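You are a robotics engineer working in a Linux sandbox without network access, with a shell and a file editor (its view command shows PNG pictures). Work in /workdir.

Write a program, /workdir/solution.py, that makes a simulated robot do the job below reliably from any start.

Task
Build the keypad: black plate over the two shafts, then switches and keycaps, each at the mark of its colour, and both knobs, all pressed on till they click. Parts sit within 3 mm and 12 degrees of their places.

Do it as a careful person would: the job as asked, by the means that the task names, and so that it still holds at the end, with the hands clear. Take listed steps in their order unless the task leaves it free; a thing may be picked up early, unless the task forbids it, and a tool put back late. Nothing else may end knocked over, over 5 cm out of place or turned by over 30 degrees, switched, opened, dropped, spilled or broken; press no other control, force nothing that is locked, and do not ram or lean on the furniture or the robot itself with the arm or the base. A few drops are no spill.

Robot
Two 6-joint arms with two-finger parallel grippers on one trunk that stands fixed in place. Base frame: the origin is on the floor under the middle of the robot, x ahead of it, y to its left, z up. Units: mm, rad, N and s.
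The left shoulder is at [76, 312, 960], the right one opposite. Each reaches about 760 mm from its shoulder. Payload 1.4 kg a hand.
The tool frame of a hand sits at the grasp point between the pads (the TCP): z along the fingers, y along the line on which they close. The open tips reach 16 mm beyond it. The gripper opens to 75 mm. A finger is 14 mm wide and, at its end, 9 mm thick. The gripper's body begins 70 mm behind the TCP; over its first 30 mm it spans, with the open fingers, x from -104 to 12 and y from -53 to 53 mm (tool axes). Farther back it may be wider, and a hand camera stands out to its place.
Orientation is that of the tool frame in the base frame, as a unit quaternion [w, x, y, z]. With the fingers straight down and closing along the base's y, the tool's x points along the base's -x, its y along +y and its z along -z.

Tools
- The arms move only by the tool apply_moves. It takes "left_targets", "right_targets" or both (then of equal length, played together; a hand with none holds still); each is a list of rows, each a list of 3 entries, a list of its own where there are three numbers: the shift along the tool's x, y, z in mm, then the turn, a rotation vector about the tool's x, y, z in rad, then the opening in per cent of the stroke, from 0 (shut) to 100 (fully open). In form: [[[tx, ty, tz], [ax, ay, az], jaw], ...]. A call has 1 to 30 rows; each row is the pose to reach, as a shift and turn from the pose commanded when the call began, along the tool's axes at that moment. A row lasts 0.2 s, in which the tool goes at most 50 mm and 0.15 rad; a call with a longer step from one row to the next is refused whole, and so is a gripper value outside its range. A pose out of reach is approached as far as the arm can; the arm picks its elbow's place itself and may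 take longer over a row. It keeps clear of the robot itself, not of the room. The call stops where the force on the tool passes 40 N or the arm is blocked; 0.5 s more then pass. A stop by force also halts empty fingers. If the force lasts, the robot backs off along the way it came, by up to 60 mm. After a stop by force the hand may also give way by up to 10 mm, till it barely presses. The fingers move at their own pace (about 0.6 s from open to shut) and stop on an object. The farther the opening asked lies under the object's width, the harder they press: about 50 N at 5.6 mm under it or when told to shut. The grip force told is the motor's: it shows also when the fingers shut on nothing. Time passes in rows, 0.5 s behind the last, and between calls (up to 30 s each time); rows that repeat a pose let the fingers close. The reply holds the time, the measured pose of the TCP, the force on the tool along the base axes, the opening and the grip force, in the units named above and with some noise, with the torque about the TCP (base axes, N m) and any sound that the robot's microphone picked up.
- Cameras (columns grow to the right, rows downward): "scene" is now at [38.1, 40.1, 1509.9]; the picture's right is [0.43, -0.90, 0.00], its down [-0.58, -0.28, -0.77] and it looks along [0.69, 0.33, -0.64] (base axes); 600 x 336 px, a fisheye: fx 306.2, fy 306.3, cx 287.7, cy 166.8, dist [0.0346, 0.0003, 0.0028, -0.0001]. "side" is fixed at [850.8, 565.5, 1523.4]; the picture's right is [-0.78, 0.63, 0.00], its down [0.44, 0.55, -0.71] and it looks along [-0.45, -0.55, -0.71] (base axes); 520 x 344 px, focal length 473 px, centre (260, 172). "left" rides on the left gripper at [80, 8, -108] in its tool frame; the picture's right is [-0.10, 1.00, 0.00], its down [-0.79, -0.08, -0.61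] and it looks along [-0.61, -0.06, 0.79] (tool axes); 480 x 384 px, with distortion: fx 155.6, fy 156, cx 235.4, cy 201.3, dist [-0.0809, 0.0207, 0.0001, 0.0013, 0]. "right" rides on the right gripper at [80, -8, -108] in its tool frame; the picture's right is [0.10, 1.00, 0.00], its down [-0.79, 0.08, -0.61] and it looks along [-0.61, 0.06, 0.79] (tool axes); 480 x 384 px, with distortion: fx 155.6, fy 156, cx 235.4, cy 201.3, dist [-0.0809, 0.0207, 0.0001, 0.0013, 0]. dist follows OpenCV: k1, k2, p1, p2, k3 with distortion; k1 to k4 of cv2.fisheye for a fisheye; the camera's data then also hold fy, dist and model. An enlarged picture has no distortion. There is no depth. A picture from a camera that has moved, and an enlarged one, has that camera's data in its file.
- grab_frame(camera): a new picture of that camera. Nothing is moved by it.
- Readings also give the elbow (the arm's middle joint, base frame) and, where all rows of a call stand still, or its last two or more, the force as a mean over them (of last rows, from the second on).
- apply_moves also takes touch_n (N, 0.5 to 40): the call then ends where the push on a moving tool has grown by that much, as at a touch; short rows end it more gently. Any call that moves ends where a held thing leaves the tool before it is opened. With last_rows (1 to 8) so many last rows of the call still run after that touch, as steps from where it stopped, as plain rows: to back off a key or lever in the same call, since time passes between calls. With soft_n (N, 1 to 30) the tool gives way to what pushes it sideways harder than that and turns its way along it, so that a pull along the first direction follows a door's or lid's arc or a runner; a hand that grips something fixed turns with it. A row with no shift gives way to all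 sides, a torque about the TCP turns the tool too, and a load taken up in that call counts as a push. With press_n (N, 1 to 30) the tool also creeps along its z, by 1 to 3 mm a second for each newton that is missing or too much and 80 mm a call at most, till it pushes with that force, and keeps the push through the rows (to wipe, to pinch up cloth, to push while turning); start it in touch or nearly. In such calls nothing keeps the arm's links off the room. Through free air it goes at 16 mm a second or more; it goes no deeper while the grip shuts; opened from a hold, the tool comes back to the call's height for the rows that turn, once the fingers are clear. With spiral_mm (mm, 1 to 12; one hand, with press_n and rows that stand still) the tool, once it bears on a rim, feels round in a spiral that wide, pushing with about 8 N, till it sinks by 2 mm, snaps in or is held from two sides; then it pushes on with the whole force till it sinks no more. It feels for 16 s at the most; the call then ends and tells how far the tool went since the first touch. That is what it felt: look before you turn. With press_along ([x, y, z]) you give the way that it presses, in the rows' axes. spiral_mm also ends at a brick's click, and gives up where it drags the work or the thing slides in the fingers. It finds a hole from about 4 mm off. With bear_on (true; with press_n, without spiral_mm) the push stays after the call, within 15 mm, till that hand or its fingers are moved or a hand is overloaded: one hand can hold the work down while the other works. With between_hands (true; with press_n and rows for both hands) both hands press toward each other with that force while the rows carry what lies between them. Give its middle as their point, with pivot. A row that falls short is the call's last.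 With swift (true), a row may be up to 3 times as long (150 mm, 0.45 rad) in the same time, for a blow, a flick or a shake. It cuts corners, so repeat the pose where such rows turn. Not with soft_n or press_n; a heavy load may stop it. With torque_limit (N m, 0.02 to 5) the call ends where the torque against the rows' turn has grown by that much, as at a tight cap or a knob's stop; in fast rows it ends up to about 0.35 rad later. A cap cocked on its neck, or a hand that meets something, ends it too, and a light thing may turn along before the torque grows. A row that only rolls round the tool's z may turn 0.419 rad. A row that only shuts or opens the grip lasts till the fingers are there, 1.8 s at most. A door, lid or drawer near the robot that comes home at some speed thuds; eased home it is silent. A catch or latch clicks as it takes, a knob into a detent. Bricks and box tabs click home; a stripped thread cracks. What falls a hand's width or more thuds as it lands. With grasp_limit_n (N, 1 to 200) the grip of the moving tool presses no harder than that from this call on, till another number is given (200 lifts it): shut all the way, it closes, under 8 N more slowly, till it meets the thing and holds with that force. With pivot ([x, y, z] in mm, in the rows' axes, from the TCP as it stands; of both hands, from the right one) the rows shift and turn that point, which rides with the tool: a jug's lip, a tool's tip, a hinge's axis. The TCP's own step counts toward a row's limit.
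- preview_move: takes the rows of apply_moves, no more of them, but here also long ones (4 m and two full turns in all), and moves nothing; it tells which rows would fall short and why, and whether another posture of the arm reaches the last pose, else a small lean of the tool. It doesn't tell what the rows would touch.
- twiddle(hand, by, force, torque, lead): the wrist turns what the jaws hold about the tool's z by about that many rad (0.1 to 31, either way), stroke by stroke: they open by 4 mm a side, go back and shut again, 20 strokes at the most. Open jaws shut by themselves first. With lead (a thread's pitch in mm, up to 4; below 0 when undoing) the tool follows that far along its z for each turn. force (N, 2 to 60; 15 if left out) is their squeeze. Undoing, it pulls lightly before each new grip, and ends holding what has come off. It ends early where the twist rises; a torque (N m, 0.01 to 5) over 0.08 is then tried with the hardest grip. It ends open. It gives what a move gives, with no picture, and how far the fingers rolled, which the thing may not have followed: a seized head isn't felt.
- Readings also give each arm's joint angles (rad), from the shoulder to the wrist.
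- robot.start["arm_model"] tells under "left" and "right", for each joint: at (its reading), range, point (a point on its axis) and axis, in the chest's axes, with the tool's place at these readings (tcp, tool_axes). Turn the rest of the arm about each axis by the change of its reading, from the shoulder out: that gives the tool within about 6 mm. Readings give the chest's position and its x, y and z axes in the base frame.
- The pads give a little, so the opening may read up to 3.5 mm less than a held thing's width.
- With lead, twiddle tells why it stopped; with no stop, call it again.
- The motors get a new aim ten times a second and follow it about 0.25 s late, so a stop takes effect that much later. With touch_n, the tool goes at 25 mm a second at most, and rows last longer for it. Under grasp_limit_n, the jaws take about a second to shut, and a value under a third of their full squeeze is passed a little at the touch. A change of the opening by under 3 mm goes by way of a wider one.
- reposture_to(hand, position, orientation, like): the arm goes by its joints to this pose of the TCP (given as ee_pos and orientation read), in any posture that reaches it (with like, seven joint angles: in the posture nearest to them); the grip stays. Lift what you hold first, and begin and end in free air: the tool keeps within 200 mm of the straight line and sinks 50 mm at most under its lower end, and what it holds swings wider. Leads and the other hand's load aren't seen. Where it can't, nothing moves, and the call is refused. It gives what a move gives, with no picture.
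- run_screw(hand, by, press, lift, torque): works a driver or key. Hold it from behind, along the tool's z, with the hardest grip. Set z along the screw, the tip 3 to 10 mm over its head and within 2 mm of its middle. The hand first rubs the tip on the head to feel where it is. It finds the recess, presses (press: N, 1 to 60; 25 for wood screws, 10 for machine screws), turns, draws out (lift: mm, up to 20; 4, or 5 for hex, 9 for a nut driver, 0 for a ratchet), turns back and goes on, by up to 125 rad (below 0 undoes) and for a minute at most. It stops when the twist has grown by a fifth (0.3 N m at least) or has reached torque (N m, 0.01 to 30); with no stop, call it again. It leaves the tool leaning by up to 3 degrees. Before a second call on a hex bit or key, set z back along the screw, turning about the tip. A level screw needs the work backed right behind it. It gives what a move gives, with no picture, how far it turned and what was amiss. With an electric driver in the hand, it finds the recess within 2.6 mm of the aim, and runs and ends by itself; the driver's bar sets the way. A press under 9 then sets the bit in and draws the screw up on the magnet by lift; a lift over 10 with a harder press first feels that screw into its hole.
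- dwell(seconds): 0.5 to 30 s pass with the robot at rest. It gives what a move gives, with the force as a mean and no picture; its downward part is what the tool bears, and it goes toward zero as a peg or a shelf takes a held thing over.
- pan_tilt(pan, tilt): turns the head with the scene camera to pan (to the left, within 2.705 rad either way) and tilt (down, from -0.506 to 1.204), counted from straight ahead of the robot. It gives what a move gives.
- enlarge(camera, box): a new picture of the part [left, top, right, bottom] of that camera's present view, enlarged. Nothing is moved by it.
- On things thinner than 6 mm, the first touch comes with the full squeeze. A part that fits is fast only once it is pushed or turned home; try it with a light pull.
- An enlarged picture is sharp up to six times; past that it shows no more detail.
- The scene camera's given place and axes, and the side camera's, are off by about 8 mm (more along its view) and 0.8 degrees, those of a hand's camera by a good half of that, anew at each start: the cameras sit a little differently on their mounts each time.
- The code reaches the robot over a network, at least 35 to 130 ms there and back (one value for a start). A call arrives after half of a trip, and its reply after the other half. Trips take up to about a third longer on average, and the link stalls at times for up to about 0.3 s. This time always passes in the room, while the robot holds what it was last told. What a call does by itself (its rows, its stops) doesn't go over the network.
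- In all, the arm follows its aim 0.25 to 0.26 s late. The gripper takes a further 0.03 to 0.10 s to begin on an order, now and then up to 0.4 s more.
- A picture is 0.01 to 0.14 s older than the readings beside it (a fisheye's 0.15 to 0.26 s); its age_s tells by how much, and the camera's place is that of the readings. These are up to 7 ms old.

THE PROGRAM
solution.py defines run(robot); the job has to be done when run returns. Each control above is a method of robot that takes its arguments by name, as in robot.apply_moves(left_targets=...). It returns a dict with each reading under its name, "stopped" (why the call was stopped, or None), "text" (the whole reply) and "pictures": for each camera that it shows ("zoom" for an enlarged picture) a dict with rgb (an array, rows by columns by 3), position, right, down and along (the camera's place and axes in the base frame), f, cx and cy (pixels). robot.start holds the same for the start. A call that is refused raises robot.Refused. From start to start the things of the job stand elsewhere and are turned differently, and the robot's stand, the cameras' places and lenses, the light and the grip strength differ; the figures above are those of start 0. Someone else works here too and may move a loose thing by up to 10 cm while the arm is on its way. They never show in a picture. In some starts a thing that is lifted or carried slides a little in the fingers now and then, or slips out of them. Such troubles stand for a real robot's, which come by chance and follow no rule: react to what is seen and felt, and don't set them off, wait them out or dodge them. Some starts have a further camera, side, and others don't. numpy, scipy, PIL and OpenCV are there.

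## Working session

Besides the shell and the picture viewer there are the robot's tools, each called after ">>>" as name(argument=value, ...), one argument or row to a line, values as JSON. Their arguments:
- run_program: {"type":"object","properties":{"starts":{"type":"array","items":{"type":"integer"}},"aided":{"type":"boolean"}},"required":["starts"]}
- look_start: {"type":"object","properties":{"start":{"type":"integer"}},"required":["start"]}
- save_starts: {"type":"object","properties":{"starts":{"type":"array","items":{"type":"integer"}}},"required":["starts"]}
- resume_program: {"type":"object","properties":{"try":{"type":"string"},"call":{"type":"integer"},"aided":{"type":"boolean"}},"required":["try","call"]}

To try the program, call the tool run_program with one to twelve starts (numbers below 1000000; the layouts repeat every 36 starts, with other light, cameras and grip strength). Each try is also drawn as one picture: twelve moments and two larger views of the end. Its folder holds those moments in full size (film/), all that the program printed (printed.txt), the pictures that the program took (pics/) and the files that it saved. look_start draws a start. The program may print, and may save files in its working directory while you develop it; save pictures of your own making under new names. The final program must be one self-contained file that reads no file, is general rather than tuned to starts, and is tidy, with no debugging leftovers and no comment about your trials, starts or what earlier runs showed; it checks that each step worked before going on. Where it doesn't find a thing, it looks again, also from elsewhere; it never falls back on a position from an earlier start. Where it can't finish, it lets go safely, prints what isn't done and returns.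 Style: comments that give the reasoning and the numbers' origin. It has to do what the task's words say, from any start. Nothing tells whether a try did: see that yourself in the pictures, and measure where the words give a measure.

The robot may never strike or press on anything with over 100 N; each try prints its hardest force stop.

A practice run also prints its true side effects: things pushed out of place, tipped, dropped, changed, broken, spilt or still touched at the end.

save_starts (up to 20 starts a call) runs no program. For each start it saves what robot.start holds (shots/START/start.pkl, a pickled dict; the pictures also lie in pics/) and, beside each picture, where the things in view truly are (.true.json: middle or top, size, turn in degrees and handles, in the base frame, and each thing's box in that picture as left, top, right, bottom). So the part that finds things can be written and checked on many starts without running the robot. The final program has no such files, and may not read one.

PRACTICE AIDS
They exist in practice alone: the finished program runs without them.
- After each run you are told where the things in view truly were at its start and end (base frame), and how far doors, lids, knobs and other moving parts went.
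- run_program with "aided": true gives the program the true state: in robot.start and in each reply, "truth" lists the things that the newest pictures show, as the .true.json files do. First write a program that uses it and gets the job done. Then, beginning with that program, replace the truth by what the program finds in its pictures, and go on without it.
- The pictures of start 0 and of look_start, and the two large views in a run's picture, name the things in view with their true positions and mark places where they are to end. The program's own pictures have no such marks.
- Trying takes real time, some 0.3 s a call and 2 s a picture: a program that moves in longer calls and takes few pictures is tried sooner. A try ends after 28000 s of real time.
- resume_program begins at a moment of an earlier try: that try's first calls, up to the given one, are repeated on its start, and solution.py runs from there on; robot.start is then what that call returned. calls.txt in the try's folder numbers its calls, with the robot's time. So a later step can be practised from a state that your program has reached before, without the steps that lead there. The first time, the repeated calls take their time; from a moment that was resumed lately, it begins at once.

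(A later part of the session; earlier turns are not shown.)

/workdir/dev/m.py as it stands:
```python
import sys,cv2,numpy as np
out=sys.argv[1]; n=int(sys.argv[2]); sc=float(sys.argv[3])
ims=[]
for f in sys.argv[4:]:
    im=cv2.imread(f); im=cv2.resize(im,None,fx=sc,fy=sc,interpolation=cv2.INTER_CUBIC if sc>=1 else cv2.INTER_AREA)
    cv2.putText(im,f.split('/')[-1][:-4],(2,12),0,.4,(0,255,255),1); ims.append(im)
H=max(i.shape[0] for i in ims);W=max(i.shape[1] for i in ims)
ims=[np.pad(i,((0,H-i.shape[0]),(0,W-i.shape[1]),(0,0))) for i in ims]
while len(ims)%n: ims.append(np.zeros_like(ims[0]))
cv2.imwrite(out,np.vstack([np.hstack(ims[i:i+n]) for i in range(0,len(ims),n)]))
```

View /workdir/runs/017_start3/film.png

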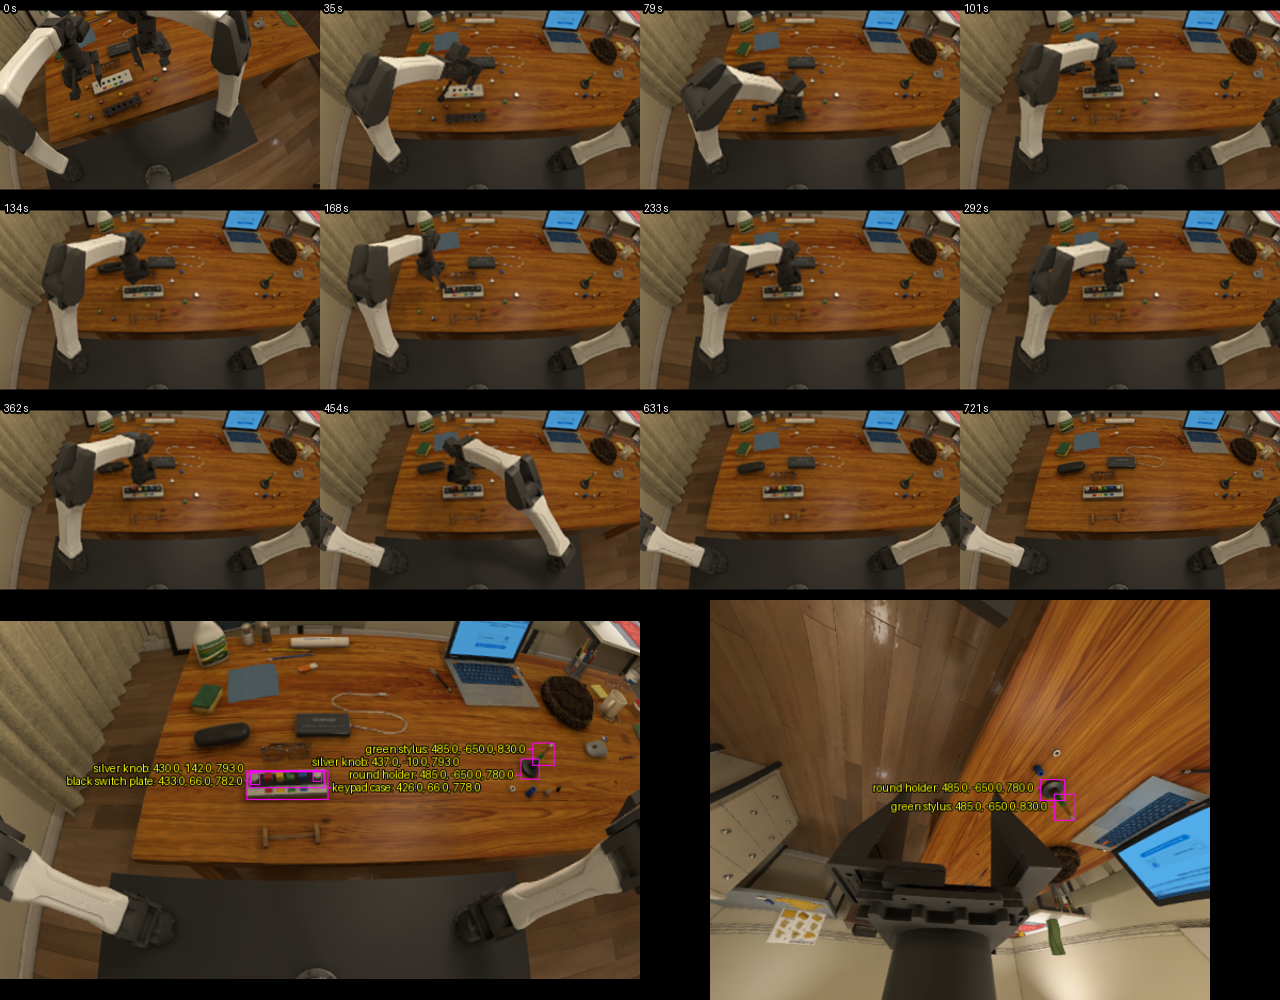

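```bash
cd /workdir && grep -v "^  call\|^case\|^  plate" runs/017_start3/log.txt | cut -c1-170 | sed -n 20,260p
```

```text
plan plate left 15.0 0.03 seat 0.01 [0. 0. 0.] [0. 0. 0.]
spot plate [283.44  50.71 773.61] [ 0.44 -0.12 94.03] off [-0.89  0.06 -1.59] [np.float64(0.94)] 9
part plate [282.73  50.02 773.19] [  0.16   0.21 -86.01] moved [ 0.64 -0.76 -0.42] [-0.03  0.24 -0.04] 0.85 10
  take error 0.25 -0.4 -20.85
part plate [283.71  50.42 773.1 ] [  0.15   0.07 -85.82] moved [-0.33  1.01 -0.09] [0.06 0.14 0.19] 0.84 11
  take error -0.7 -0.4 1.21
part plate [283.34  50.33 773.12] [  0.18   0.14 -85.93] moved [ 0.06 -0.38  0.02] [ 0.03  0.2  -0.11] 0.86 12
  take error -0.34 0.37 1.52
part plate [283.11  49.84 773.18] [  0.14   0.1  -85.92] moved [ 0.47 -0.27  0.06] [0.03 0.16 0.01] 0.84 13
  take error -0.46 0.03 1.45
held0 [ 1.66 -0.   15.93] [  -0.   -165.07   -0.01]
part plate [427.9   67.47 810.71] [ -0.23  -0.14 -87.41] moved [ 0.05 -0.39 -0.22] [ 0.24  0.12 -0.34] 0.87 15
  MISS plate [-1.31 -2.23  5.9 ] [-1.48 -0.48 -0.06]
  MISS plate [-0.83  1.68  1.43] [-0.34 -0.57  0.15]
  MISS plate [-1.64 -0.49  1.98] [-0.28  0.49  0.04]
  MISS plate [-1.15  0.1   3.42] [0.21 0.28 0.05]
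  TOUCH plate [0.46 0.3  1.13] [ 0.1  -0.24  0.14]
  ON plate [0.46 0.3  1.11] [ 0.16 -0.22  0.14] clicks 0
part plate [427.29  65.71 780.75] [  0.11   0.31 -87.03] moved [-0.28 -0.21  0.08] [0.03 0.14 0.09] 0.89 24
  CHECK plate [-0.28 -0.21  0.08] [0.03 0.14 0.09] 0.89 clicks 0
  TIPS [-2.54  0.43  3.46 10.97  0.56  7.13]
part plate [427.15  65.57 780.98] [  0.33   0.04 -87.13] moved [-0.28 -0.18  0.08] [0.04 0.19 0.02] 0.89 27
  CHECK plate [-0.28 -0.18  0.08] [0.04 0.19 0.02] 0.89 clicks 0
plan red switch left 15.0 0.02 seat 0.01 [-42.    0.   -2.5] [0. 0. 0.]
spot red switch [337.75 141.82 761.01] [  0.75   0.05 177.11] off [-2.11  0.26  1.51] [np.float64(0.9)] 28
part red switch [338.64 141.53 759.64] [-0.18  0.08 -3.2 ] moved [ 0.9  -0.24 -1.37] [-0.18  0.07 -0.31] 0.94 29
  take error -1.43 2.33 -20.65
part red switch [338.94 140.53 758.91] [-0.13  0.01 -3.17] moved [ 0.35 -0.99 -0.73] [-0.13  0.01  0.03] 0.89 30
  take error 0.31 0.8 -1.13
part red switch [339.17 140.06 758.9 ] [-0.13 -0.   -3.42] moved [ 0.26 -0.46 -0.01] [-0.13 -0.01 -0.24] 0.89 31
  take error -0.55 0.29 1.21
held0 [ 3.7   0.02 23.91] [   0.02 -165.04    0.14]
part red switch [426.66 108.7  797.85] [  1.43   0.61 -87.  ] moved [-0.54 -0.15  0.35] [0.21 1.3  0.07] 0.81 33
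  MISS red switch [-0.4  -0.62  6.11] [-0.02  0.27  0.01]
  MISS red switch [-0.11 -0.08  3.66] [0.   0.23 0.01]
  TOUCH red switch [ 0.25  0.29 -0.12] [-0.01 -0.35  0.2 ]
  ON red switch [ 0.63  0.49 -0.32] [ 0.06 -0.64  0.66] clicks 0
part red switch [425.09 107.47 779.22] [  0.18  -0.07 -86.35] moved [-0.22  0.21  1.22] [-0.01  0.04  0.83] 0.97 40
  CHECK red switch [-0.22  0.21  1.22] [-0.01  0.04  0.83] 0.97 clicks 0
  TIPS [-44.82   0.66  17.69 -31.4    0.81  21.68]
part red switch [424.95 107.38 777.96] [  0.19  -0.25 -86.52] moved [-0.18  0.04  0.04] [-0.02 -0.07  0.73] 0.95 43
  CHECK red switch [-0.18  0.04  0.04] [-0.02 -0.07  0.73] 0.95 clicks 1
plan yellow switch left 15.0 0.02 seat 0.01 [-14.    0.   -2.5] [0. 0. 0.]
spot yellow switch [439.28 199.12 761.22] [ 0.03  0.85 39.47] off [-1.34  1.29  1.26] [np.float64(0.9)] 44
part yellow switch [439.11 197.96 760.04] [ 0.24  0.24 39.45] moved [-0.87 -0.78 -1.18] [ 0.3   0.14 -0.02] 1.0 45
  take error 1.65 2.95 -20.68
part yellow switch [439.6  197.58 759.64] [ 0.17  0.36 39.78] moved [ 0.14 -0.6  -0.41] [0.28 0.28 0.33] 0.98 46
  take error 1.56 0.3 -1.44
part yellow switch [439.72 197.73 759.53] [ 0.38  0.17 39.88] moved [ 0.19  0.04 -0.11] [0.41 0.02 0.1 ] 0.93 47
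  take error -0.67 -1.05 0.81
held0 [ 3.81  0.01 24.31] [   0.01 -164.77    0.11]
part yellow switch [426.8   79.1  798.78] [  1.45   0.64 -87.57] moved [-0.21 -0.11  0.41] [ 0.25  1.25 -0.24] 0.82 49
  MISS yellow switch [ 1.91 -0.98  6.4 ] [-0.06 -0.1  -0.27]
  MISS yellow switch [ 0.81 -0.93  2.53] [-0.23  0.01 -0.26]
  ON yellow switch [-0.14 -0.06 -0.69] [-0.15 -0.    0.25] clicks 1
part yellow switch [427.11  80.81 778.53] [  0.35  -0.5  -87.06] moved [-0.64  0.15  0.19] [ 0.17 -0.1   0.02] 0.95 55
  CHECK yellow switch [-0.64  0.15  0.19] [ 0.17 -0.1   0.02] 0.95 clicks 1
plan green switch left 15.0 0.02 seat 0.01 [14.   0.  -2.5] [0. 0. 0.]
spot green switch [313.7  276.24 759.52] [ 0.04  0.45 29.76] off [-0.54  1.6  -1.31] [np.float64(0.94)] 56
part green switch [313.95 275.58 759.15] [-0.02  0.14 29.27] moved [-0.11 -0.71 -0.37] [ 0.01  0.14 -0.5 ] 0.92 57
  take error 0.1 0.7 -19.6
part green switch [314.48 275.8  757.94] [-0.02  0.36 29.54] moved [ 0.57 -0.06 -1.21] [0.07 0.35 0.27] 0.78 58
  take error 0.42 0.27 -3.76
part green switch [314.82 276.14 758.  ] [-0.23  0.34 29.  ] moved [0.46 0.13 0.07] [-0.14  0.38 -0.55] 0.82 59
  take error -1.11 0.67 1.91
part green switch [314.97 276.08 757.9 ] [-0.22  0.37 29.12] moved [ 0.1  -0.12 -0.1 ] [-0.12  0.41  0.12] 0.81 60
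  take error -0.77 0.52 1.23
held0 [ 3.46 -0.01 23.95] [  -0.01 -165.11   -0.1 ]
part green switch [428.54  50.91 800.14] [  1.38   0.39 -87.29] moved [-0.77 -0.26  0.2 ] [ 0.26  1.07 -0.06] 0.82 62
  MISS green switch [ 1.46 -2.07  7.73] [ 0.19  0.28 -0.28]
  MISS green switch [-0.4  -0.22  3.26] [ 0.24 -0.06 -0.16]
  TOUCH green switch [ 1.49  0.26 -0.77] [-0.09 -0.33  0.45]
  ON green switch [ 1.56  0.22 -1.05] [-0.02 -0.38  0.69] clicks 0
part green switch [428.86  52.27 780.14] [  0.04   0.01 -86.31] moved [-0.09 -0.12  1.28] [0.32 0.   0.77] 0.94 69
  CHECK green switch [-0.09 -0.12  1.28] [0.32 0.   0.77] 0.94 clicks 0
  TIPS [11.3   2.09 17.57 24.75  2.29 21.44]
part green switch [427.75  51.41 779.36] [ -0.1   -0.2  -87.08] moved [-0.53 -0.05  0.3 ] [-0.07 -0.13  0.2 ] 0.9 72
  CHECK green switch [-0.53 -0.05  0.3 ] [-0.07 -0.13  0.2 ] 0.9 clicks 1
plan blue switch left 15.0 0.03 seat 0.01 [42.   0.  -2.5] [0. 0. 0.]
spot blue switch [278.72 203.78 761.3 ] [ 0.08  0.66 34.31] off [-1.1   0.55 -0.31] [np.float64(0.93)] 73
part blue switch [278.65 202.99 759.97] [ 0.07  0.08 34.11] moved [-0.51 -0.62 -1.33] [ 0.09  0.06 -0.2 ] 0.95 74
  take error 1.41 -1.42 -24.53
part blue switch [279.09 203.53 758.89] [-0.08  0.03 33.41] moved [ 0.67  0.21 -1.08] [-0.06  0.05 -0.7 ] 0.85 75
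  take error 0.35 0.4 -0.34
held0 [ 5.17  0.02 25.13] [   0.02 -164.6     0.18]
part blue switch [431.63  21.49 801.57] [  0.7   -0.1  -87.43] moved [-0.8   0.05  0.53] [0.04 0.73 0.06] 0.77 77
  MISS blue switch [ 0.66 -0.87  5.07] [0.15 0.1  0.13]
  MISS blue switch [ 1.75 -1.78  3.24] [-0.15 -0.25 -0.28]
  MISS blue switch [ 0.86 -1.31  4.45] [-0.47  0.07 -0.18]
  MISS blue switch [-0.51 -0.08  2.11] [-0.26  0.01  0.13]
  TOUCH blue switch [0.62 1.75 5.36] [ 0.59 -0.53  0.17]
part blue switch [428.05  27.15 793.29] [  0.4    0.32 -86.77] moved [-0.93 -0.03  0.61] [0.11 0.28 0.05] 0.78 84
  MISS blue switch [-1.01  0.8  10.65] [0.35 0.16 0.02]
  MISS blue switch [0.98 2.63 8.  ] [ 0.67 -0.35 -0.02]
  MISS blue switch [1.41 2.56 7.88] [ 0.64 -0.39 -0.01]
  MISS blue switch [-0.88 -0.46  1.12] [-0.61  0.53  0.  ]
  ON blue switch [-0.46 -0.12 -0.29] [ 0.05 -0.06  0.06] clicks 1
part blue switch [429.43  23.14 779.08] [  0.18  -0.52 -87.35] moved [-0.4   0.03 -0.07] [ 0.2  -0.13 -0.09] 0.98 92
  CHECK blue switch [-0.4   0.03 -0.07] [ 0.2  -0.13 -0.09] 0.98 clicks 1
plan red keycap left 15.0 0.57 seat 0.56 [-42.    0.   14.5] [0. 0. 0.]
spot red keycap [314.23 -88.34 763.64] [ 0.03 -0.09 49.25] off [-1.71  0.01  3.36] [np.float64(0.89)] 93
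part red keycap [312.84 -89.51 762.52] [   0.09    0.18 -130.67] moved [ 1.79 -0.29 -1.12] [-0.1   0.12  0.08] 0.98 94
  take error -1.0 -0.1 -23.13
part red keycap [312.07 -90.31 760.73] [   0.21   -0.13 -129.61] moved [ 1.1  -0.06 -1.79] [0.16 0.11 1.07] 0.78 95
  take error -1.47 -0.67 -1.69
part red keycap [311.51 -90.62 760.71] [   0.24   -0.15 -129.81] moved [ 0.6  -0.23 -0.02] [ 0.19  0.12 -0.21] 0.78 96
  take error -0.26 1.15 -0.37
held0 [ 2.79 -0.01 19.07] [  -0.02 -164.82   -0.18]
part red keycap [426.75 109.81 819.42] [  0.65  -0.78 -87.09] moved [-0.93 -0.06  1.17] [ 0.06  0.17 -0.68] 1.0 98
  MISS red keycap [-2.68  1.07  7.1 ] [0.26 0.08 0.19]
  MISS red keycap [-2.61  0.72  1.99] [-0.02  0.17  0.29]
  MISS red keycap [-0.11 -0.72  3.46] [-0.34 -0.    0.11]
  MISS red keycap [0.31 0.35 3.54] [-0.06 -0.07  0.13]
  TOUCH red keycap [1.24 0.5  0.12] [ 0.4  -0.43  0.16]
  ON red keycap [ 1.18  0.1  -0.92] [ 0.37 -0.43  0.32] clicks 1
part red keycap [425.02 106.96 795.36] [  0.09   0.15 -86.64] moved [0.24 0.07 0.26] [-0.14  0.09  0.65] 0.82 107
  CHECK red keycap [0.24 0.07 0.26] [-0.14  0.09  0.65] 0.82 clicks 1
plan yellow keycap left 15.0 0.57 seat 0.56 [-14.    0.   14.5] [0. 0. 0.]
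spot yellow keycap [345.18  41.38 760.62] [ 0.08 -0.05 89.11] off [-2.36 -1.33  1.06] [np.float64(0.98)] 108
part yellow keycap [344.57  41.39 761.24] [  0.04   0.16 -91.16] moved [-0.   -0.61  0.62] [-0.07  0.13 -0.27] 0.98 109
  take error -1.05 0.69 -17.59
part yellow keycap [344.64  39.44 759.15] [  0.18   0.01 -90.55] moved [ 1.95  0.11 -2.1 ] [0.11 0.12 0.62] 0.88 110
  take error -1.41 0.38 -2.46
part yellow keycap [344.57  39.64 759.22] [  0.31  -0.05 -90.12] moved [-0.2  -0.07  0.08] [0.23 0.16 0.43] 0.97 111
  take error 0.02 0.01 0.1
held0 [ 2.88 -0.   18.55] [  -0.01 -164.98   -0.05]
part yellow keycap [427.52  81.14 814.37] [  0.33   0.1  -87.49] moved [-0.55 -0.1   1.21] [ 0.08  0.3  -0.39] 0.97 113
  MISS yellow keycap [-0.49  0.88  4.98] [ 0.14 -0.01 -0.14]
  MISS yellow keycap [-0.89  0.22  2.96] [ 0.09 -0.01  0.  ]
  TOUCH yellow keycap [0.9  0.6  0.27] [ 0.34 -0.42  0.25]
  ON yellow keycap [ 1.    0.16 -0.81] [ 0.33 -0.51  0.66] clicks 1
part yellow keycap [427.04  80.83 796.36] [  0.11   0.17 -87.18] moved [-0.83 -0.    1.09] [-0.15  0.04  0.1 ] 0.97 120
  CHECK yellow keycap [-0.83 -0.    1.09] [-0.15  0.04  0.1 ] 0.97 clicks 1
plan green keycap right 15.0 0.57 seat 0.56 [14.   0.  14.5] [  0.   0. 180.]
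tips [ 1.53 -2.87  3.39] [-0.05  0.02  0.52] 0.97 121
cal [-0.37  0.33  0.24  3.08 -1.05  1.57] [424.65  66.63 780.34] -87.22 [-0.03  0.14  0.06] 0.28 0.07
cal [-0.26  0.29  0.28  3.29 -1.06  1.65] [423.73  65.96 780.94] -87.35 [-0.05  0.07  0.06] 0.87 0.18
cal [-0.31  0.28  0.22  3.44 -0.65  1.4 ] [423.63  65.66 781.06] -87.29 [0.32 0.04 0.13] 1.67 0.24
cal [-0.22  0.06  0.2   2.95 -0.61  1.71] [424.98  68.33 783.3 ] -87.49 [0.81 0.58 0.07] 1.35 0.68
cal [-0.28  0.03  0.19  3.07 -0.55  1.56] [424.62  67.86 783.69] -87.42 [0.81 0.56 0.04] 1.07 0.74
cal [-0.18  0.05  0.2   3.19 -0.57  1.79] [423.61  67.83 783.35] -87.6 [0.8  0.47 0.1 ] 1.27 0.91
plan green keycap right 15.0 0.57 seat 0.56 [14.   0.  14.5] [  0.   0. 180.]
spot green keycap [ 361.73 -137.47  760.76] [-0.13  0.08 13.96] off [-5.41  1.42 -1.14] [np.float64(0.97)] 129
part green keycap [ 362.82 -136.6   759.18] [-0.07  0.   14.34] moved [ 1.27  0.57 -1.58] [-0.07  0.01  0.38] 0.67 130
  take error 0.34 -2.19 -23.38
part green keycap [ 363.82 -135.51  758.14] [ 0.14  0.05 16.12] moved [ 1.24  0.82 -1.04] [0.14 0.03 1.79] 0.78 131
  take error -1.54 -1.14 -1.5
part green keycap [ 363.92 -135.33  757.93] [ 0.11 -0.01 16.1 ] moved [ 0.14  0.14 -0.21] [ 0.1  -0.02 -0.02] 0.77 132
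  take error -0.97 -1.0 -1.73
part green keycap [ 363.77 -135.68  757.85] [ 0.01  0.01 15.39] moved [-0.23 -0.29 -0.07] [ 0.01  0.01 -0.72] 0.72 133
  take error -0.64 -0.87 -1.49
held0 [ 2.6   0.02 20.26] [   0.04 -165.13    0.28]
part green keycap [423.83  53.03 817.59] [-0.19 -0.34 93.36] moved [-1.87  0.34  1.78] [-0.09 -0.09  0.53] 0.95 135
  MISS green keycap [-0.4  -0.21  5.63] [ 0.14 -0.08  0.29]
  MISS green keycap [ 0.51 -1.19  4.92] [ 0.03 -0.25  0.3 ]
  TOUCH green keycap [ 1.79 -0.25  0.08] [-0.36 -0.33 -0.28]
  ON green keycap [ 4.08  0.93 -1.48] [-2.19  0.23 -0.34] clicks 1
part green keycap [423.27  54.32 799.57] [-0.54  0.06 91.14] moved [1.3  0.64 1.84] [-0.06  0.25 -0.87] 0.61 142
  CHECK green keycap [1.3  0.64 1.84] [-0.06  0.25 -0.87] 0.61 clicks 1
plan blue keycap right 15.0 0.57 seat 0.56 [42.   0.  14.5] [  0.   0. 180.]
spot blue keycap [ 546.32 -141.76  762.33] [-0.25  0.04 31.57] off [-2.51 -1.54  1.24] [np.float64(0.98)] 143
part blue keycap [ 545.9  -140.75  761.62] [-0.06 -0.   31.61] moved [ 0.16  1.08 -0.71] [-0.06  0.01  0.04] 0.67 144
  take error 3.42 -2.28 -28.06
part blue keycap [ 546.12 -138.26  759.49] [ 0.11  0.06 34.45] moved [ 1.5   2.01 -2.13] [0.12 0.03 2.84] 0.79 145
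  take error -1.7 -2.55 -2.0
part blue keycap [ 545.56 -136.71  759.49] [ 0.06  0.02 34.37] moved [0.4  1.59 0.  ] [ 0.06 -0.   -0.08] 0.69 146
  take error -2.41 -3.18 -0.96
part blue keycap [ 545.63 -135.87  759.07] [ 0.12  0.01 35.07] moved [ 0.54  0.65 -0.42] [ 0.11 -0.02  0.7 ] 0.74 147
  take error -2.18 -3.13 -1.11
held0 [ 0.85  0.02 20.3 ] [   0.03 -165.59    0.24]
part blue keycap [425.94  26.02 824.54] [-0.14 -0.66 92.63] moved [-1.12  0.18  1.4 ] [ 0.03 -0.02  0.  ] 0.89 149
  MISS blue keycap [-0.94  0.31  3.62] [0.19 0.05 0.2 ]
  MISS blue keycap [-0.9   0.28  3.56] [0.22 0.08 0.21]
  TOUCH blue keycap [ 1.73 -0.21 -0.12] [-0.33 -0.43 -0.36]
  ON blue keycap [ 1.79  0.28 -1.23] [-0.59 -0.69 -0.64] clicks 1
part blue keycap [424.08  25.11 797.62] [-0.54 -0.04 91.68] moved [0.12 0.2  0.52] [ 0.    0.13 -0.42] 0.76 156
  CHECK blue keycap [0.12 0.2  0.52] [ 0.    0.13 -0.42] 0.76 clicks 1
plan knob right 28.0 0.75 seat 0.37 [-76.   0.   5.] [  0.   0. 165.]
spot knob [ 395.63 -202.55  761.11] [ 0.09 -0.65 79.17] off [-6.65 -1.19  0.01] [np.float64(0.96)] 157
part knob [ 395.24 -199.71  762.37] [ -0.62  -0.26 -79.31] moved [-2.87  0.14  1.26] [-0.28 -0.55  0.03] 0.94 158
  take error 3.6 0.85 -18.71
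part knob [ 394.31 -197.9   762.37] [ -0.54  -0.64 -79.29] moved [-1.95 -0.57 -0.01] [-0.   -0.77  0.05] 0.79 159
  take error 2.87 0.15 1.37
part knob [ 394.03 -197.94  762.83] [ -0.47  -0.64 -79.2 ] moved [-0.01 -0.28  0.46] [ 0.04 -0.73  0.14] 0.83 160
  take error 0.89 0.27 0.96
held0 [ 7.42  0.04 20.36] [   0.05 -151.78    0.21]
part knob [419.72 146.97 814.85] [ 0.1   0.08 77.72] moved [ 0.63 -0.36  0.06] [0.12 0.27 0.  ] 0.68 162
  MISS knob [-0.18  1.37  1.53] [0.59 0.33 0.26]
  MISS knob [-0.46  1.28  1.46] [ 0.5   0.19 -0.01]
  MISS knob [-0.89  0.89  4.57] [ 0.22  0.12 -0.07]
  MISS knob [ 0.12 -0.33  5.08] [-0.12 -0.11 -0.15]
  TOUCH knob [ 5.37 -2.89 12.25] [-1.04 -1.43  0.13]
part knob [420.5  146.31 814.62] [-0.85  0.27 77.44] moved [ 0.58 -0.11 -0.14] [0.06 1.13 0.  ] 0.71 169
  MISS knob [-1.34  1.27  4.75] [0.06 1.06 0.22]
  MISS knob [1.69 1.31 4.17] [-0.29 -0.38 -0.06]
  MISS knob [1.45 0.94 8.44] [-0.02 -0.43 -0.09]
  MISS knob [ 0.47 -0.57  8.52] [ 0.14 -0.41 -0.2 ]
  ON knob [-1.53  0.01  0.51] [ 0.48 -0.05  0.22] clicks 1
part knob [419.6  143.86 789.93] [-0.09 -0.34 76.87] moved [-0.11 -0.06  0.38] [-0.13 -0.16  0.  ] 0.88 177
  CHECK knob [-0.11 -0.06  0.38] [-0.13 -0.16  0.  ] 0.88 clicks 1
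plan knob right 15.0 0.03 seat 0.01 [76.  0.  5.] [  -0.   -0. -150.]
spot knob [481.15 -82.93 762.12] [  0.02   0.91 169.3 ] off [-4.45 -0.63  1.12] [np.float64(0.88)] 178
part knob [478.77 -82.4  763.29] [-0.17 -0.01 35.79] moved [-1.63  1.82  1.18] [-0.16  0.04  0.04] 0.94 179
  take error 1.29 -1.58 -20.04
part knob [478.75 -81.76 762.74] [ 0.19 -0.13 35.94] moved [ 0.36  0.53 -0.55] [ 0.14 -0.18  0.2 ] 0.77 180
  take error -0.09 -1.52 0.73
held0 [ 3.57  0.02 21.34] [   0.02 -164.86    0.12]
part knob [425.43  -7.16 813.21] [ -1.    -0.01 122.56] moved [ 0.45 -0.06 -0.07] [0.2  0.69 0.  ] 0.81 182
SETBACK knob the case is not where it was
found knob [289.06  45.55 761.2 ] [  0.09   0.07 179.51] 1.0
map 184
plan knob left 15.0 0.02 seat 0.01 [76.  0.  5.] [  0.   0. -30.]
spot knob [287.76  45.63 764.92] [ -0.19   0.36 121.06] off [-1.3   0.08  3.72] [np.float64(0.94)] 185
part knob [286.84  44.99 764.7 ] [-0.36  0.13 44.5 ] moved [-1.1   0.19 -0.21] [-0.28  0.25 -0.  ] 0.97 186
  take error 2.29 -0.06 -19.82
part knob [286.7   44.79 764.18] [-0.25 -0.19 44.41] moved [-0.24 -0.04 -0.52] [-0.3  -0.08 -0.09] 0.77 187
  take error 1.37 0.75 -0.51
held0 [ 5.26 -0.07 22.17] [  -0.05 -164.96   -0.38]
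part knob [432.78 -10.98 812.28] [  -2.05   -1.05 -117.86] moved [-0.15 -0.12  0.54] [-0.17 -1.5  -0.  ] 0.66 189
  MISS knob [-1.79  1.3   8.64] [-0.31 -0.9   0.27]
  MISS knob [-1.02 -1.07 -0.98] [-0.17  0.11  0.18]
  MISS knob [ 0.52 -0.89  3.28] [-0.19  0.25 -0.04]
  MISS knob [ 0.59 -0.27  2.27] [ 0.06  0.13 -0.01]
  TOUCH knob [1.15 1.62 9.82] [ 0.76  0.05 -0.05]
part knob [428.82 -10.65 808.1 ] [  -0.38    0.26 -117.55] moved [-0.02 -0.36  0.18] [-0.13 -0.04 -0.  ] 0.64 196
  MISS knob [ 1.65 -0.14  9.95] [-0.13  0.01  0.05]
  MISS knob [1.81 2.49 7.75] [ 0.44 -0.19 -0.44]
  MISS knob [ 0.04 -1.12  3.07] [-0.1  -0.02 -0.24]
  MISS knob [ 0.12 -0.26  3.83] [ 0.02 -0.09 -0.23]
  TOUCH knob [0.51 3.68 9.72] [ 1.18 -0.18  0.38]
part knob [431.84 -10.07 809.53] [  -0.17   -0.14 -116.95] moved [-0.23 -0.51  0.03] [-0.1   0.11 -0.  ] 0.66 203
  MISS knob [-1.09  0.19  8.29] [0.12 0.06 0.1 ]
  MISS knob [-0.73  1.79  7.46] [ 0.46 -0.07  0.11]
  MISS knob [-0.59  1.39  7.4 ] [ 0.38 -0.17  0.15]
  MISS knob [-0.65  0.58  3.18] [-0.2  -0.04  0.1 ]
  ON knob [ 1.48  0.05 -1.06] [-0.12 -0.09  0.26] clicks 1
part knob [429.07 -12.1  786.01] [   1.21    0.19 -117.86] moved [ 0.74 -0.49 -0.96] [ 0.25  1.24 -0.01] 0.51 211
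  CHECK knob [ 0.74 -0.49 -0.96] [ 0.25  1.24 -0.01] 0.51 clicks 1
```

```bash
cd /workdir && grep -n "heard" runs/017_start3/log.txt | cut -c1-200; awk '/MISS green keycap/{f=1} f{print} /plan blue keycap/{exit}' runs/017_start3/log.txt | cut -c1-200; cd runs/017_start3; python3 ../../dev/m.py /tmp/a.png 4 0.66 fit_138.jpg fit_139.jpg fit_140.jpg fit_141.jpg fit_142.jpg fit_148.jpg fit_155.jpg fit_156.jpg
```

```text
143:  call left 11 at [425.14 107.09 813.55] F [ 0.9  0.4 11.3] 0.1 t=156.6 {'heard': 'snap'}     miss [ 0.02 -0.11 21.37] [-0.14  0.07 -0.22]
183:  call left 9 at [426.99  83.45 800.76] F [ 1.1 -1.   5.8] 14.2 t=194.9 {'heard': 'snap'}     miss [-0.18  0.   10.41] [ 0.16  0.03 -0.28]
241:  call left 11 at [429.87  51.14 814.46] F [ 2.8 -0.8 11.4] 0.3 t=250.0 {'heard': 'snap'}     miss [ 0.94 -0.66 21.39] [-0.49 -0.19 -0.22]
308:  call left 9 at [429.35  24.35 802.07] F [ 1.1 -0.4  5.6] 14.4 t=301.5 {'heard': 'snap'}     miss [-0.22 -0.58 10.62] [ 0.05 -0.08 -0.09]
354:  call left 7 at [425.03 107.52 810.05] F [-4.9  2.2 12.9] 17.1 t=339.4 {'heard': 'snap'}     miss [ 0.28 -0.4  27.03] [-0.39 -0.45 -0.31]
395:  call left 7 at [427.34  80.6  809.72] F [-0.6  1.1 12.9] 17.3 t=372.8 {'heard': 'snap'}     miss [ 0.71 -0.95 27.09] [-0.28 -0.48 -0.59]
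465:  call right 7 at [422.33  56.02 812.26] F [ 2.7  1.8 10.5] 17.5 t=462.9 {'heard': 'snap'}     miss [-0.78  1.62 27.  ] [ 0.54 -0.36  0.15]
468:  call right 6 at [424.03  54.63 818.45] F [-5.5 -4.5 -0.1] 17.5 t=465.1 {'heard': 'pop'}     miss [-0.05  2.29  4.86] [ 1.35 -0.05 -0.01]
508:  call right 7 at [423.83  24.21 811.92] F [0.2 0.1 9.3] 17.4 t=500.4 {'heard': 'snap'}     miss [ 0.12  1.18 26.6 ] [ 0.62 -0.52  0.29]
571:  call right 10 at [418.38 137.18 809.6 ] F [-2.4 -1.9  4.7] 20.4 t=562.5 {'heard': 'snap'}     miss [-0.67 -1.12 10.74] [-0.49 -0.04 -0.12]
681:  call left 10 at [429.32 -12.73 807.3 ] F [ 2.2 -1.4  3.7] 20.6 t=700.2 {'heard': 'snap'}     miss [ 0.05 -0.78 10.38] [-0.04 -0.08 -0.41]
  MISS green keycap [-0.4  -0.21  5.63] [ 0.14 -0.08  0.29]
  call right 2 at [423.99  54.79 824.47] F [0.5 0.2 0.4] 17.5 t=457.6      miss [1.1  0.34 1.96] [-0.05 -0.3  -0.4 ]
case [422.45  68.7  782.28] [  0.13  -0.28 -87.4 ] 1.0 138
  MISS green keycap [ 0.51 -1.19  4.92] [ 0.03 -0.25  0.3 ]
  call right 8 at [422.83  56.13 814.59] F [2.2 1.8 5.1] 17.5 t=460.3      miss [-0.23  1.76 11.29] [ 0.46 -0.28  0.16]
case [421.9   69.1  781.61] [  0.11  -0.31 -87.41] 0.99 139
  TOUCH green keycap [ 1.79 -0.25  0.08] [-0.36 -0.33 -0.28]
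  call right 7 at [422.33  56.02 812.26] F [ 2.7  1.8 10.5] 17.5 t=462.9 {'heard': 'snap'}     miss [-0.78  1.62 27.  ] [ 0.54 -0.36  0.15]
case [422.46  67.07 780.89] [ -0.72   1.55 -87.48] 0.89 140
  ON green keycap [ 4.08  0.93 -1.48] [-2.19  0.23 -0.34] clicks 1
  call right 6 at [424.03  54.63 818.45] F [-5.5 -4.5 -0.1] 17.5 t=465.1 {'heard': 'pop'}     miss [-0.05  2.29  4.86] [ 1.35 -0.05 -0.01]
  call right 4 at [422.01  54.12 812.8 ] F [-2.9 -3.1 -0.9] 22.2 t=466.6 
  call right 5 at [419.65  51.29 837.81] F [ 0.5 -0.9 -1.1] 22.2 t=468.2      miss [ -2.3   -2.8  -10.31] [-0.8   0.8   0.28]
case [423.53  67.   783.21] [  0.09  -0.29 -87.99] 0.95 141
part green keycap [423.27  54.32 799.57] [-0.54  0.06 91.14] moved [1.3  0.64 1.84] [-0.06  0.25 -0.87] 0.61 142
  CHECK green keycap [1.3  0.64 1.84] [-0.06  0.25 -0.87] 0.61 clicks 1
plan blue keycap right 15.0 0.57 seat 0.56 [42.   0.  14.5] [  0.   0. 180.]
```

View /tmp/a.png

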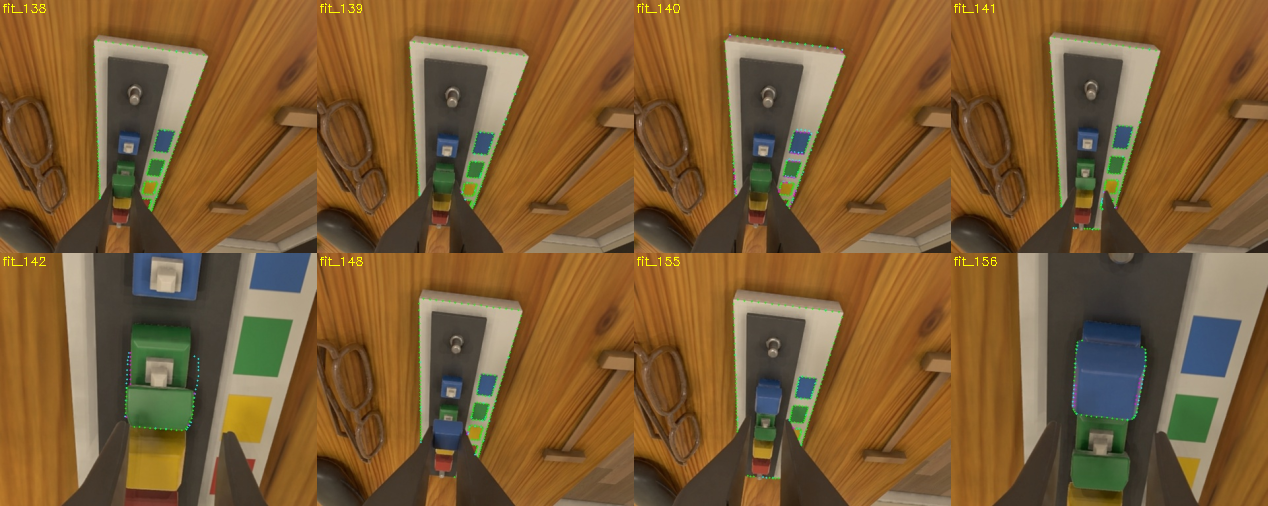

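```bash
cd /workdir && grep -v "^  plate\|^case" runs/017_start3/log.txt | grep -B3 -A4 "'snap'" | cut -c1-170; awk '/part knob \[425.43/{f=1} f{print} /SETBACK/{exit}' runs/017_start3/log.txt | cut -c1-200
```

```text
  CHECK red switch [-0.22  0.21  1.22] [-0.01  0.04  0.83] 0.97 clicks 0
  call left 2 at [427.08 107.54 827.71] F [ 2.   0.3 -0.1] 0.1 t=152.2      miss [2.03 0.34 2.5 ] [-0.29 -0.1  -0.19]
  call left 4 at [425.66 107.46 823.51] F [ 0.1 -0.1  0.6] 0.1 t=153.7      miss [0.61 0.25 4.31] [-0.29 -0.26 -0.2 ]
  call left 11 at [425.14 107.09 813.55] F [ 0.9  0.4 11.3] 0.1 t=156.6 {'heard': 'snap'}     miss [ 0.02 -0.11 21.37] [-0.14  0.07 -0.22]
  TIPS [-44.82   0.66  17.69 -31.4    0.81  21.68]
  call left 6 at [422.81 108.95 835.26] F [ 1.6 -0.4 -0.9] 0.1 t=158.8      miss [-2.22  1.71 -7.04] [ 0.52  0.58 -0.06]
part red switch [424.95 107.38 777.96] [  0.19  -0.25 -86.52] moved [-0.18  0.04  0.04] [-0.02 -0.07  0.73] 0.95 43
  CHECK red switch [-0.18  0.04  0.04] [-0.02 -0.07  0.73] 0.95 clicks 1
--
  MISS yellow switch [ 1.91 -0.98  6.4 ] [-0.06 -0.1  -0.27]
  call left 3 at [426.42  82.34 811.34] F [ 0.4 -0.8  1.4] 14.2 t=192.0      miss [-0.87 -0.98  0.09] [ 0.21 -0.07 -0.03]
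  MISS yellow switch [ 0.81 -0.93  2.53] [-0.23  0.01 -0.26]
  call left 9 at [426.99  83.45 800.76] F [ 1.1 -1.   5.8] 14.2 t=194.9 {'heard': 'snap'}     miss [-0.18  0.   10.41] [ 0.16  0.03 -0.28]
  ON yellow switch [-0.14 -0.06 -0.69] [-0.15 -0.    0.25] clicks 1
  call left 3 at [426.88  83.55 801.35] F [ 0.5 -1.2  0.8] 14.2 t=196.6      miss [-0.19 -0.23 -0.27] [ 0.02 -0.14 -0.31]
  call left 4 at [427.09  83.45 801.45] F [ 0.5 -0.8  0.9] 19.0 t=198.2 
  call left 5 at [425.98  84.1  830.02] F [ 4.1 -2.1 -1.3] 19.0 t=199.9      miss [-1.09  0.64 -6.47] [ 0.31  0.33 -0.04]
--
  CHECK green switch [-0.09 -0.12  1.28] [0.32 0.   0.77] 0.94 clicks 0
  call left 2 at [428.71  53.48 828.31] F [-1.6  0.8 -1.2] 0.3 t=245.7      miss [-0.17  1.67  2.13] [0.44 0.09 0.06]
  call left 4 at [431.7   49.52 824.5 ] F [-1.9  0.   0.6] 0.3 t=247.2      miss [ 2.82 -2.31  4.44] [-0.84 -0.62  0.07]
  call left 11 at [429.87  51.14 814.46] F [ 2.8 -0.8 11.4] 0.3 t=250.0 {'heard': 'snap'}     miss [ 0.94 -0.66 21.39] [-0.49 -0.19 -0.22]
  TIPS [11.3   2.09 17.57 24.75  2.29 21.44]
  call left 7 at [427.04  53.8  835.41] F [-4.2  2.9 -1.6] 0.3 t=252.5      miss [-1.81  1.94 -7.79] [ 0.34  0.59 -0.49]
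part green switch [427.75  51.41 779.36] [ -0.1   -0.2  -87.08] moved [-0.53 -0.05  0.3 ] [-0.07 -0.13  0.2 ] 0.9 72
  CHECK green switch [-0.53 -0.05  0.3 ] [-0.07 -0.13  0.2 ] 0.9 clicks 1
--
  MISS blue switch [1.41 2.56 7.88] [ 0.64 -0.39 -0.01]
  call left 3 at [430.08  26.12 810.91] F [ 3.4 -2.3 -0.7] 14.4 t=298.5      miss [ 0.73  1.76 -1.37] [ 0.31  0.53 -0.39]
  MISS blue switch [-0.88 -0.46  1.12] [-0.61  0.53  0.  ]
  call left 9 at [429.35  24.35 802.07] F [ 1.1 -0.4  5.6] 14.4 t=301.5 {'heard': 'snap'}     miss [-0.22 -0.58 10.62] [ 0.05 -0.08 -0.09]
  ON blue switch [-0.46 -0.12 -0.29] [ 0.05 -0.06  0.06] clicks 1
  call left 3 at [428.76  23.56 802.67] F [-2.4  2.3  0. ] 14.4 t=303.3      miss [-0.88 -0.65 -0.  ] [ 0.01 -0.04 -0.07]
  call left 4 at [428.76  23.66 802.57] F [-1.1  0.7 -0.3] 19.1 t=304.8 
  call left 5 at [428.44  25.09 831.48] F [-0.6  0.1 -1.8] 19.1 t=306.5      miss [-0.3   1.42 -6.15] [ 0.52  0.42 -0.24]
--
  MISS red keycap [0.31 0.35 3.54] [-0.06 -0.07  0.13]
  call left 8 at [425.04 107.13 812.14] F [0.9 0.7 5.1] 17.1 t=336.9      miss [ 0.33 -0.83 11.09] [-0.45 -0.38 -0.14]
  TOUCH red keycap [1.24 0.5  0.12] [ 0.4  -0.43  0.16]
  call left 7 at [425.03 107.52 810.05] F [-4.9  2.2 12.9] 17.1 t=339.4 {'heard': 'snap'}     miss [ 0.28 -0.4  27.03] [-0.39 -0.45 -0.31]
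  ON red keycap [ 1.18  0.1  -0.92] [ 0.37 -0.43  0.32] clicks 1
  call left 6 at [425.04 108.01 811.75] F [-3.2  1.1 -0.9] 17.1 t=341.7      miss [ 0.02 -0.79  0.55] [-0.31 -0.4  -0.1 ]
  call left 4 at [425.14 107.62 811.85] F [-0.2  0.7  0.4] 22.3 t=343.4 
  call left 5 at [423.14 108.96 842.05] F [-1.  -0.8 -0.3] 22.3 t=345.0      miss [-1.98  1.34 -4.87] [ 0.69  0.43 -0.25]
--
  MISS yellow keycap [-0.89  0.22  2.96] [ 0.09 -0.01  0.  ]
  call left 8 at [427.55  80.99 812.22] F [-1.6  1.4  5.7] 17.3 t=370.3      miss [ 0.96 -0.58 11.55] [-0.24 -0.32 -0.27]
  TOUCH yellow keycap [0.9  0.6  0.27] [ 0.34 -0.42  0.25]
  call left 7 at [427.34  80.6  809.72] F [-0.6  1.1 12.9] 17.3 t=372.8 {'heard': 'snap'}     miss [ 0.71 -0.95 27.09] [-0.28 -0.48 -0.59]
  ON yellow keycap [ 1.    0.16 -0.81] [ 0.33 -0.51  0.66] clicks 1
  call left 6 at [426.95  80.9  811.35] F [-2.9  1.9  0.9] 17.3 t=375.1      miss [-0.04 -1.05  0.37] [-0.05 -0.12 -0.58]
  call left 4 at [427.05  80.8  810.85] F [-1.9  0.8  1.6] 22.2 t=376.8 
  call left 5 at [424.84  81.85 839.54] F [-0.1  0.6 -1.3] 22.2 t=378.4      miss [-2.19  1.03 -6.36] [ 0.47  0.34 -0.06]
--
  MISS green keycap [ 0.51 -1.19  4.92] [ 0.03 -0.25  0.3 ]
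  call right 8 at [422.83  56.13 814.59] F [2.2 1.8 5.1] 17.5 t=460.3      miss [-0.23  1.76 11.29] [ 0.46 -0.28  0.16]
  TOUCH green keycap [ 1.79 -0.25  0.08] [-0.36 -0.33 -0.28]
  call right 7 at [422.33  56.02 812.26] F [ 2.7  1.8 10.5] 17.5 t=462.9 {'heard': 'snap'}     miss [-0.78  1.62 27.  ] [ 0.54 -0.36  0.15]
  ON green keycap [ 4.08  0.93 -1.48] [-2.19  0.23 -0.34] clicks 1
  call right 6 at [424.03  54.63 818.45] F [-5.5 -4.5 -0.1] 17.5 t=465.1 {'heard': 'pop'}     miss [-0.05  2.29  4.86] [ 1.35 -0.05 -0.01]
  call right 4 at [422.01  54.12 812.8 ] F [-2.9 -3.1 -0.9] 22.2 t=466.6 
  call right 5 at [419.65  51.29 837.81] F [ 0.5 -0.9 -1.1] 22.2 t=468.2      miss [ -2.3   -2.8  -10.31] [-0.8   0.8   0.28]
--
  MISS blue keycap [-0.9   0.28  3.56] [0.22 0.08 0.21]
  call right 8 at [423.94  24.21 814.38] F [1.9 1.2 5.6] 17.4 t=497.9      miss [ 0.26  1.22 10.99] [ 0.41 -0.36  0.08]
  TOUCH blue keycap [ 1.73 -0.21 -0.12] [-0.33 -0.43 -0.36]
  call right 7 at [423.83  24.21 811.92] F [0.2 0.1 9.3] 17.4 t=500.4 {'heard': 'snap'}     miss [ 0.12  1.18 26.6 ] [ 0.62 -0.52  0.29]
  ON blue keycap [ 1.79  0.28 -1.23] [-0.59 -0.69 -0.64] clicks 1
  call right 6 at [423.32  23.42 813.55] F [-7.6 -5.9 -1.2] 17.4 t=502.6      miss [-0.72  0.27  0.22] [ 0.66 -0.59  0.42]
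  call right 4 at [424.51  23.71 813.24] F [-1.8 -1.5 -0.4] 22.2 t=504.3 
  call right 5 at [423.28  22.58 840.82] F [-1.  -0.3 -1.1] 22.2 t=506.0      miss [-1.21 -1.11 -7.62] [-0.49  0.48  0.14]
--
  MISS knob [1.45 0.94 8.44] [-0.02 -0.43 -0.09]
  call right 3 at [419.85 137.97 830.17] F [-1.9 -1.8  0.4] 20.4 t=559.4      miss [ 0.53 -0.28  5.52] [ 0.   -0.4   0.07]
  MISS knob [ 0.47 -0.57  8.52] [ 0.14 -0.41 -0.2 ]
  call right 10 at [418.38 137.18 809.6 ] F [-2.4 -1.9  4.7] 20.4 t=562.5 {'heard': 'snap'}     miss [-0.67 -1.12 10.74] [-0.49 -0.04 -0.12]
  ON knob [-1.53  0.01  0.51] [ 0.48 -0.05  0.22] clicks 1
  call right 3 at [418.45 136.97 810.51] F [-6.7 -6.2  0.7] 20.4 t=564.1      miss [-0.29 -2.21  0.04] [-0.82  0.27  0.04]
  call right 4 at [418.97 137.57 809.76] F [-2.4 -4.   0.3] 25.6 t=565.8 
  call right 5 at [418.73 138.12 836.23] F [-0.7  0.3 -1.7] 25.6 t=567.4      miss [-0.22  0.6  -8.61] [-0.13  0.32  0.03]
--
  MISS knob [-0.59  1.39  7.4 ] [ 0.38 -0.17  0.15]
  call left 3 at [430.56 -11.99 823.2 ] F [-2.3  2.9  0.1] 20.6 t=697.1      miss [ 0.72 -0.89  0.78] [ 0.2  -0.05 -0.18]
  MISS knob [-0.65  0.58  3.18] [-0.2  -0.04  0.1 ]
  call left 10 at [429.32 -12.73 807.3 ] F [ 2.2 -1.4  3.7] 20.6 t=700.2 {'heard': 'snap'}     miss [ 0.05 -0.78 10.38] [-0.04 -0.08 -0.41]
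  ON knob [ 1.48  0.05 -1.06] [-0.12 -0.09  0.26] clicks 1
  call left 3 at [429.62 -12.24 808.  ] F [-0.1  0.1  1.1] 20.6 t=701.9      miss [-0.12 -1.34 -0.58] [ 0.11 -0.07 -0.42]
  call left 4 at [428.91 -11.03 806.  ] F [ 2.  -0.8  0.3] 25.5 t=703.7 
  call left 5 at [428.11 -11.02 836.92] F [-1.   0.9 -0.6] 25.5 t=705.4      miss [-0.8   0.01 -4.13] [0.62 0.11 0.08]
part knob [425.43  -7.16 813.21] [ -1.    -0.01 122.56] moved [ 0.45 -0.06 -0.07] [0.2  0.69 0.  ] 0.81 182
case lost [424.97  64.12 784.28] [ -2.01  -1.22 -86.26] 0.61 183
SETBACK knob the case is not where it was
```

```bash
cd /workdir/runs/017_start3; python3 ../../dev/m.py /tmp/a.png 4 0.66 fit_181.jpg fit_182.jpg fit_183.jpg fit_162.jpg fit_177.jpg fit_189.jpg fit_210.jpg fit_211.jpg
```

```text
(no output)
```

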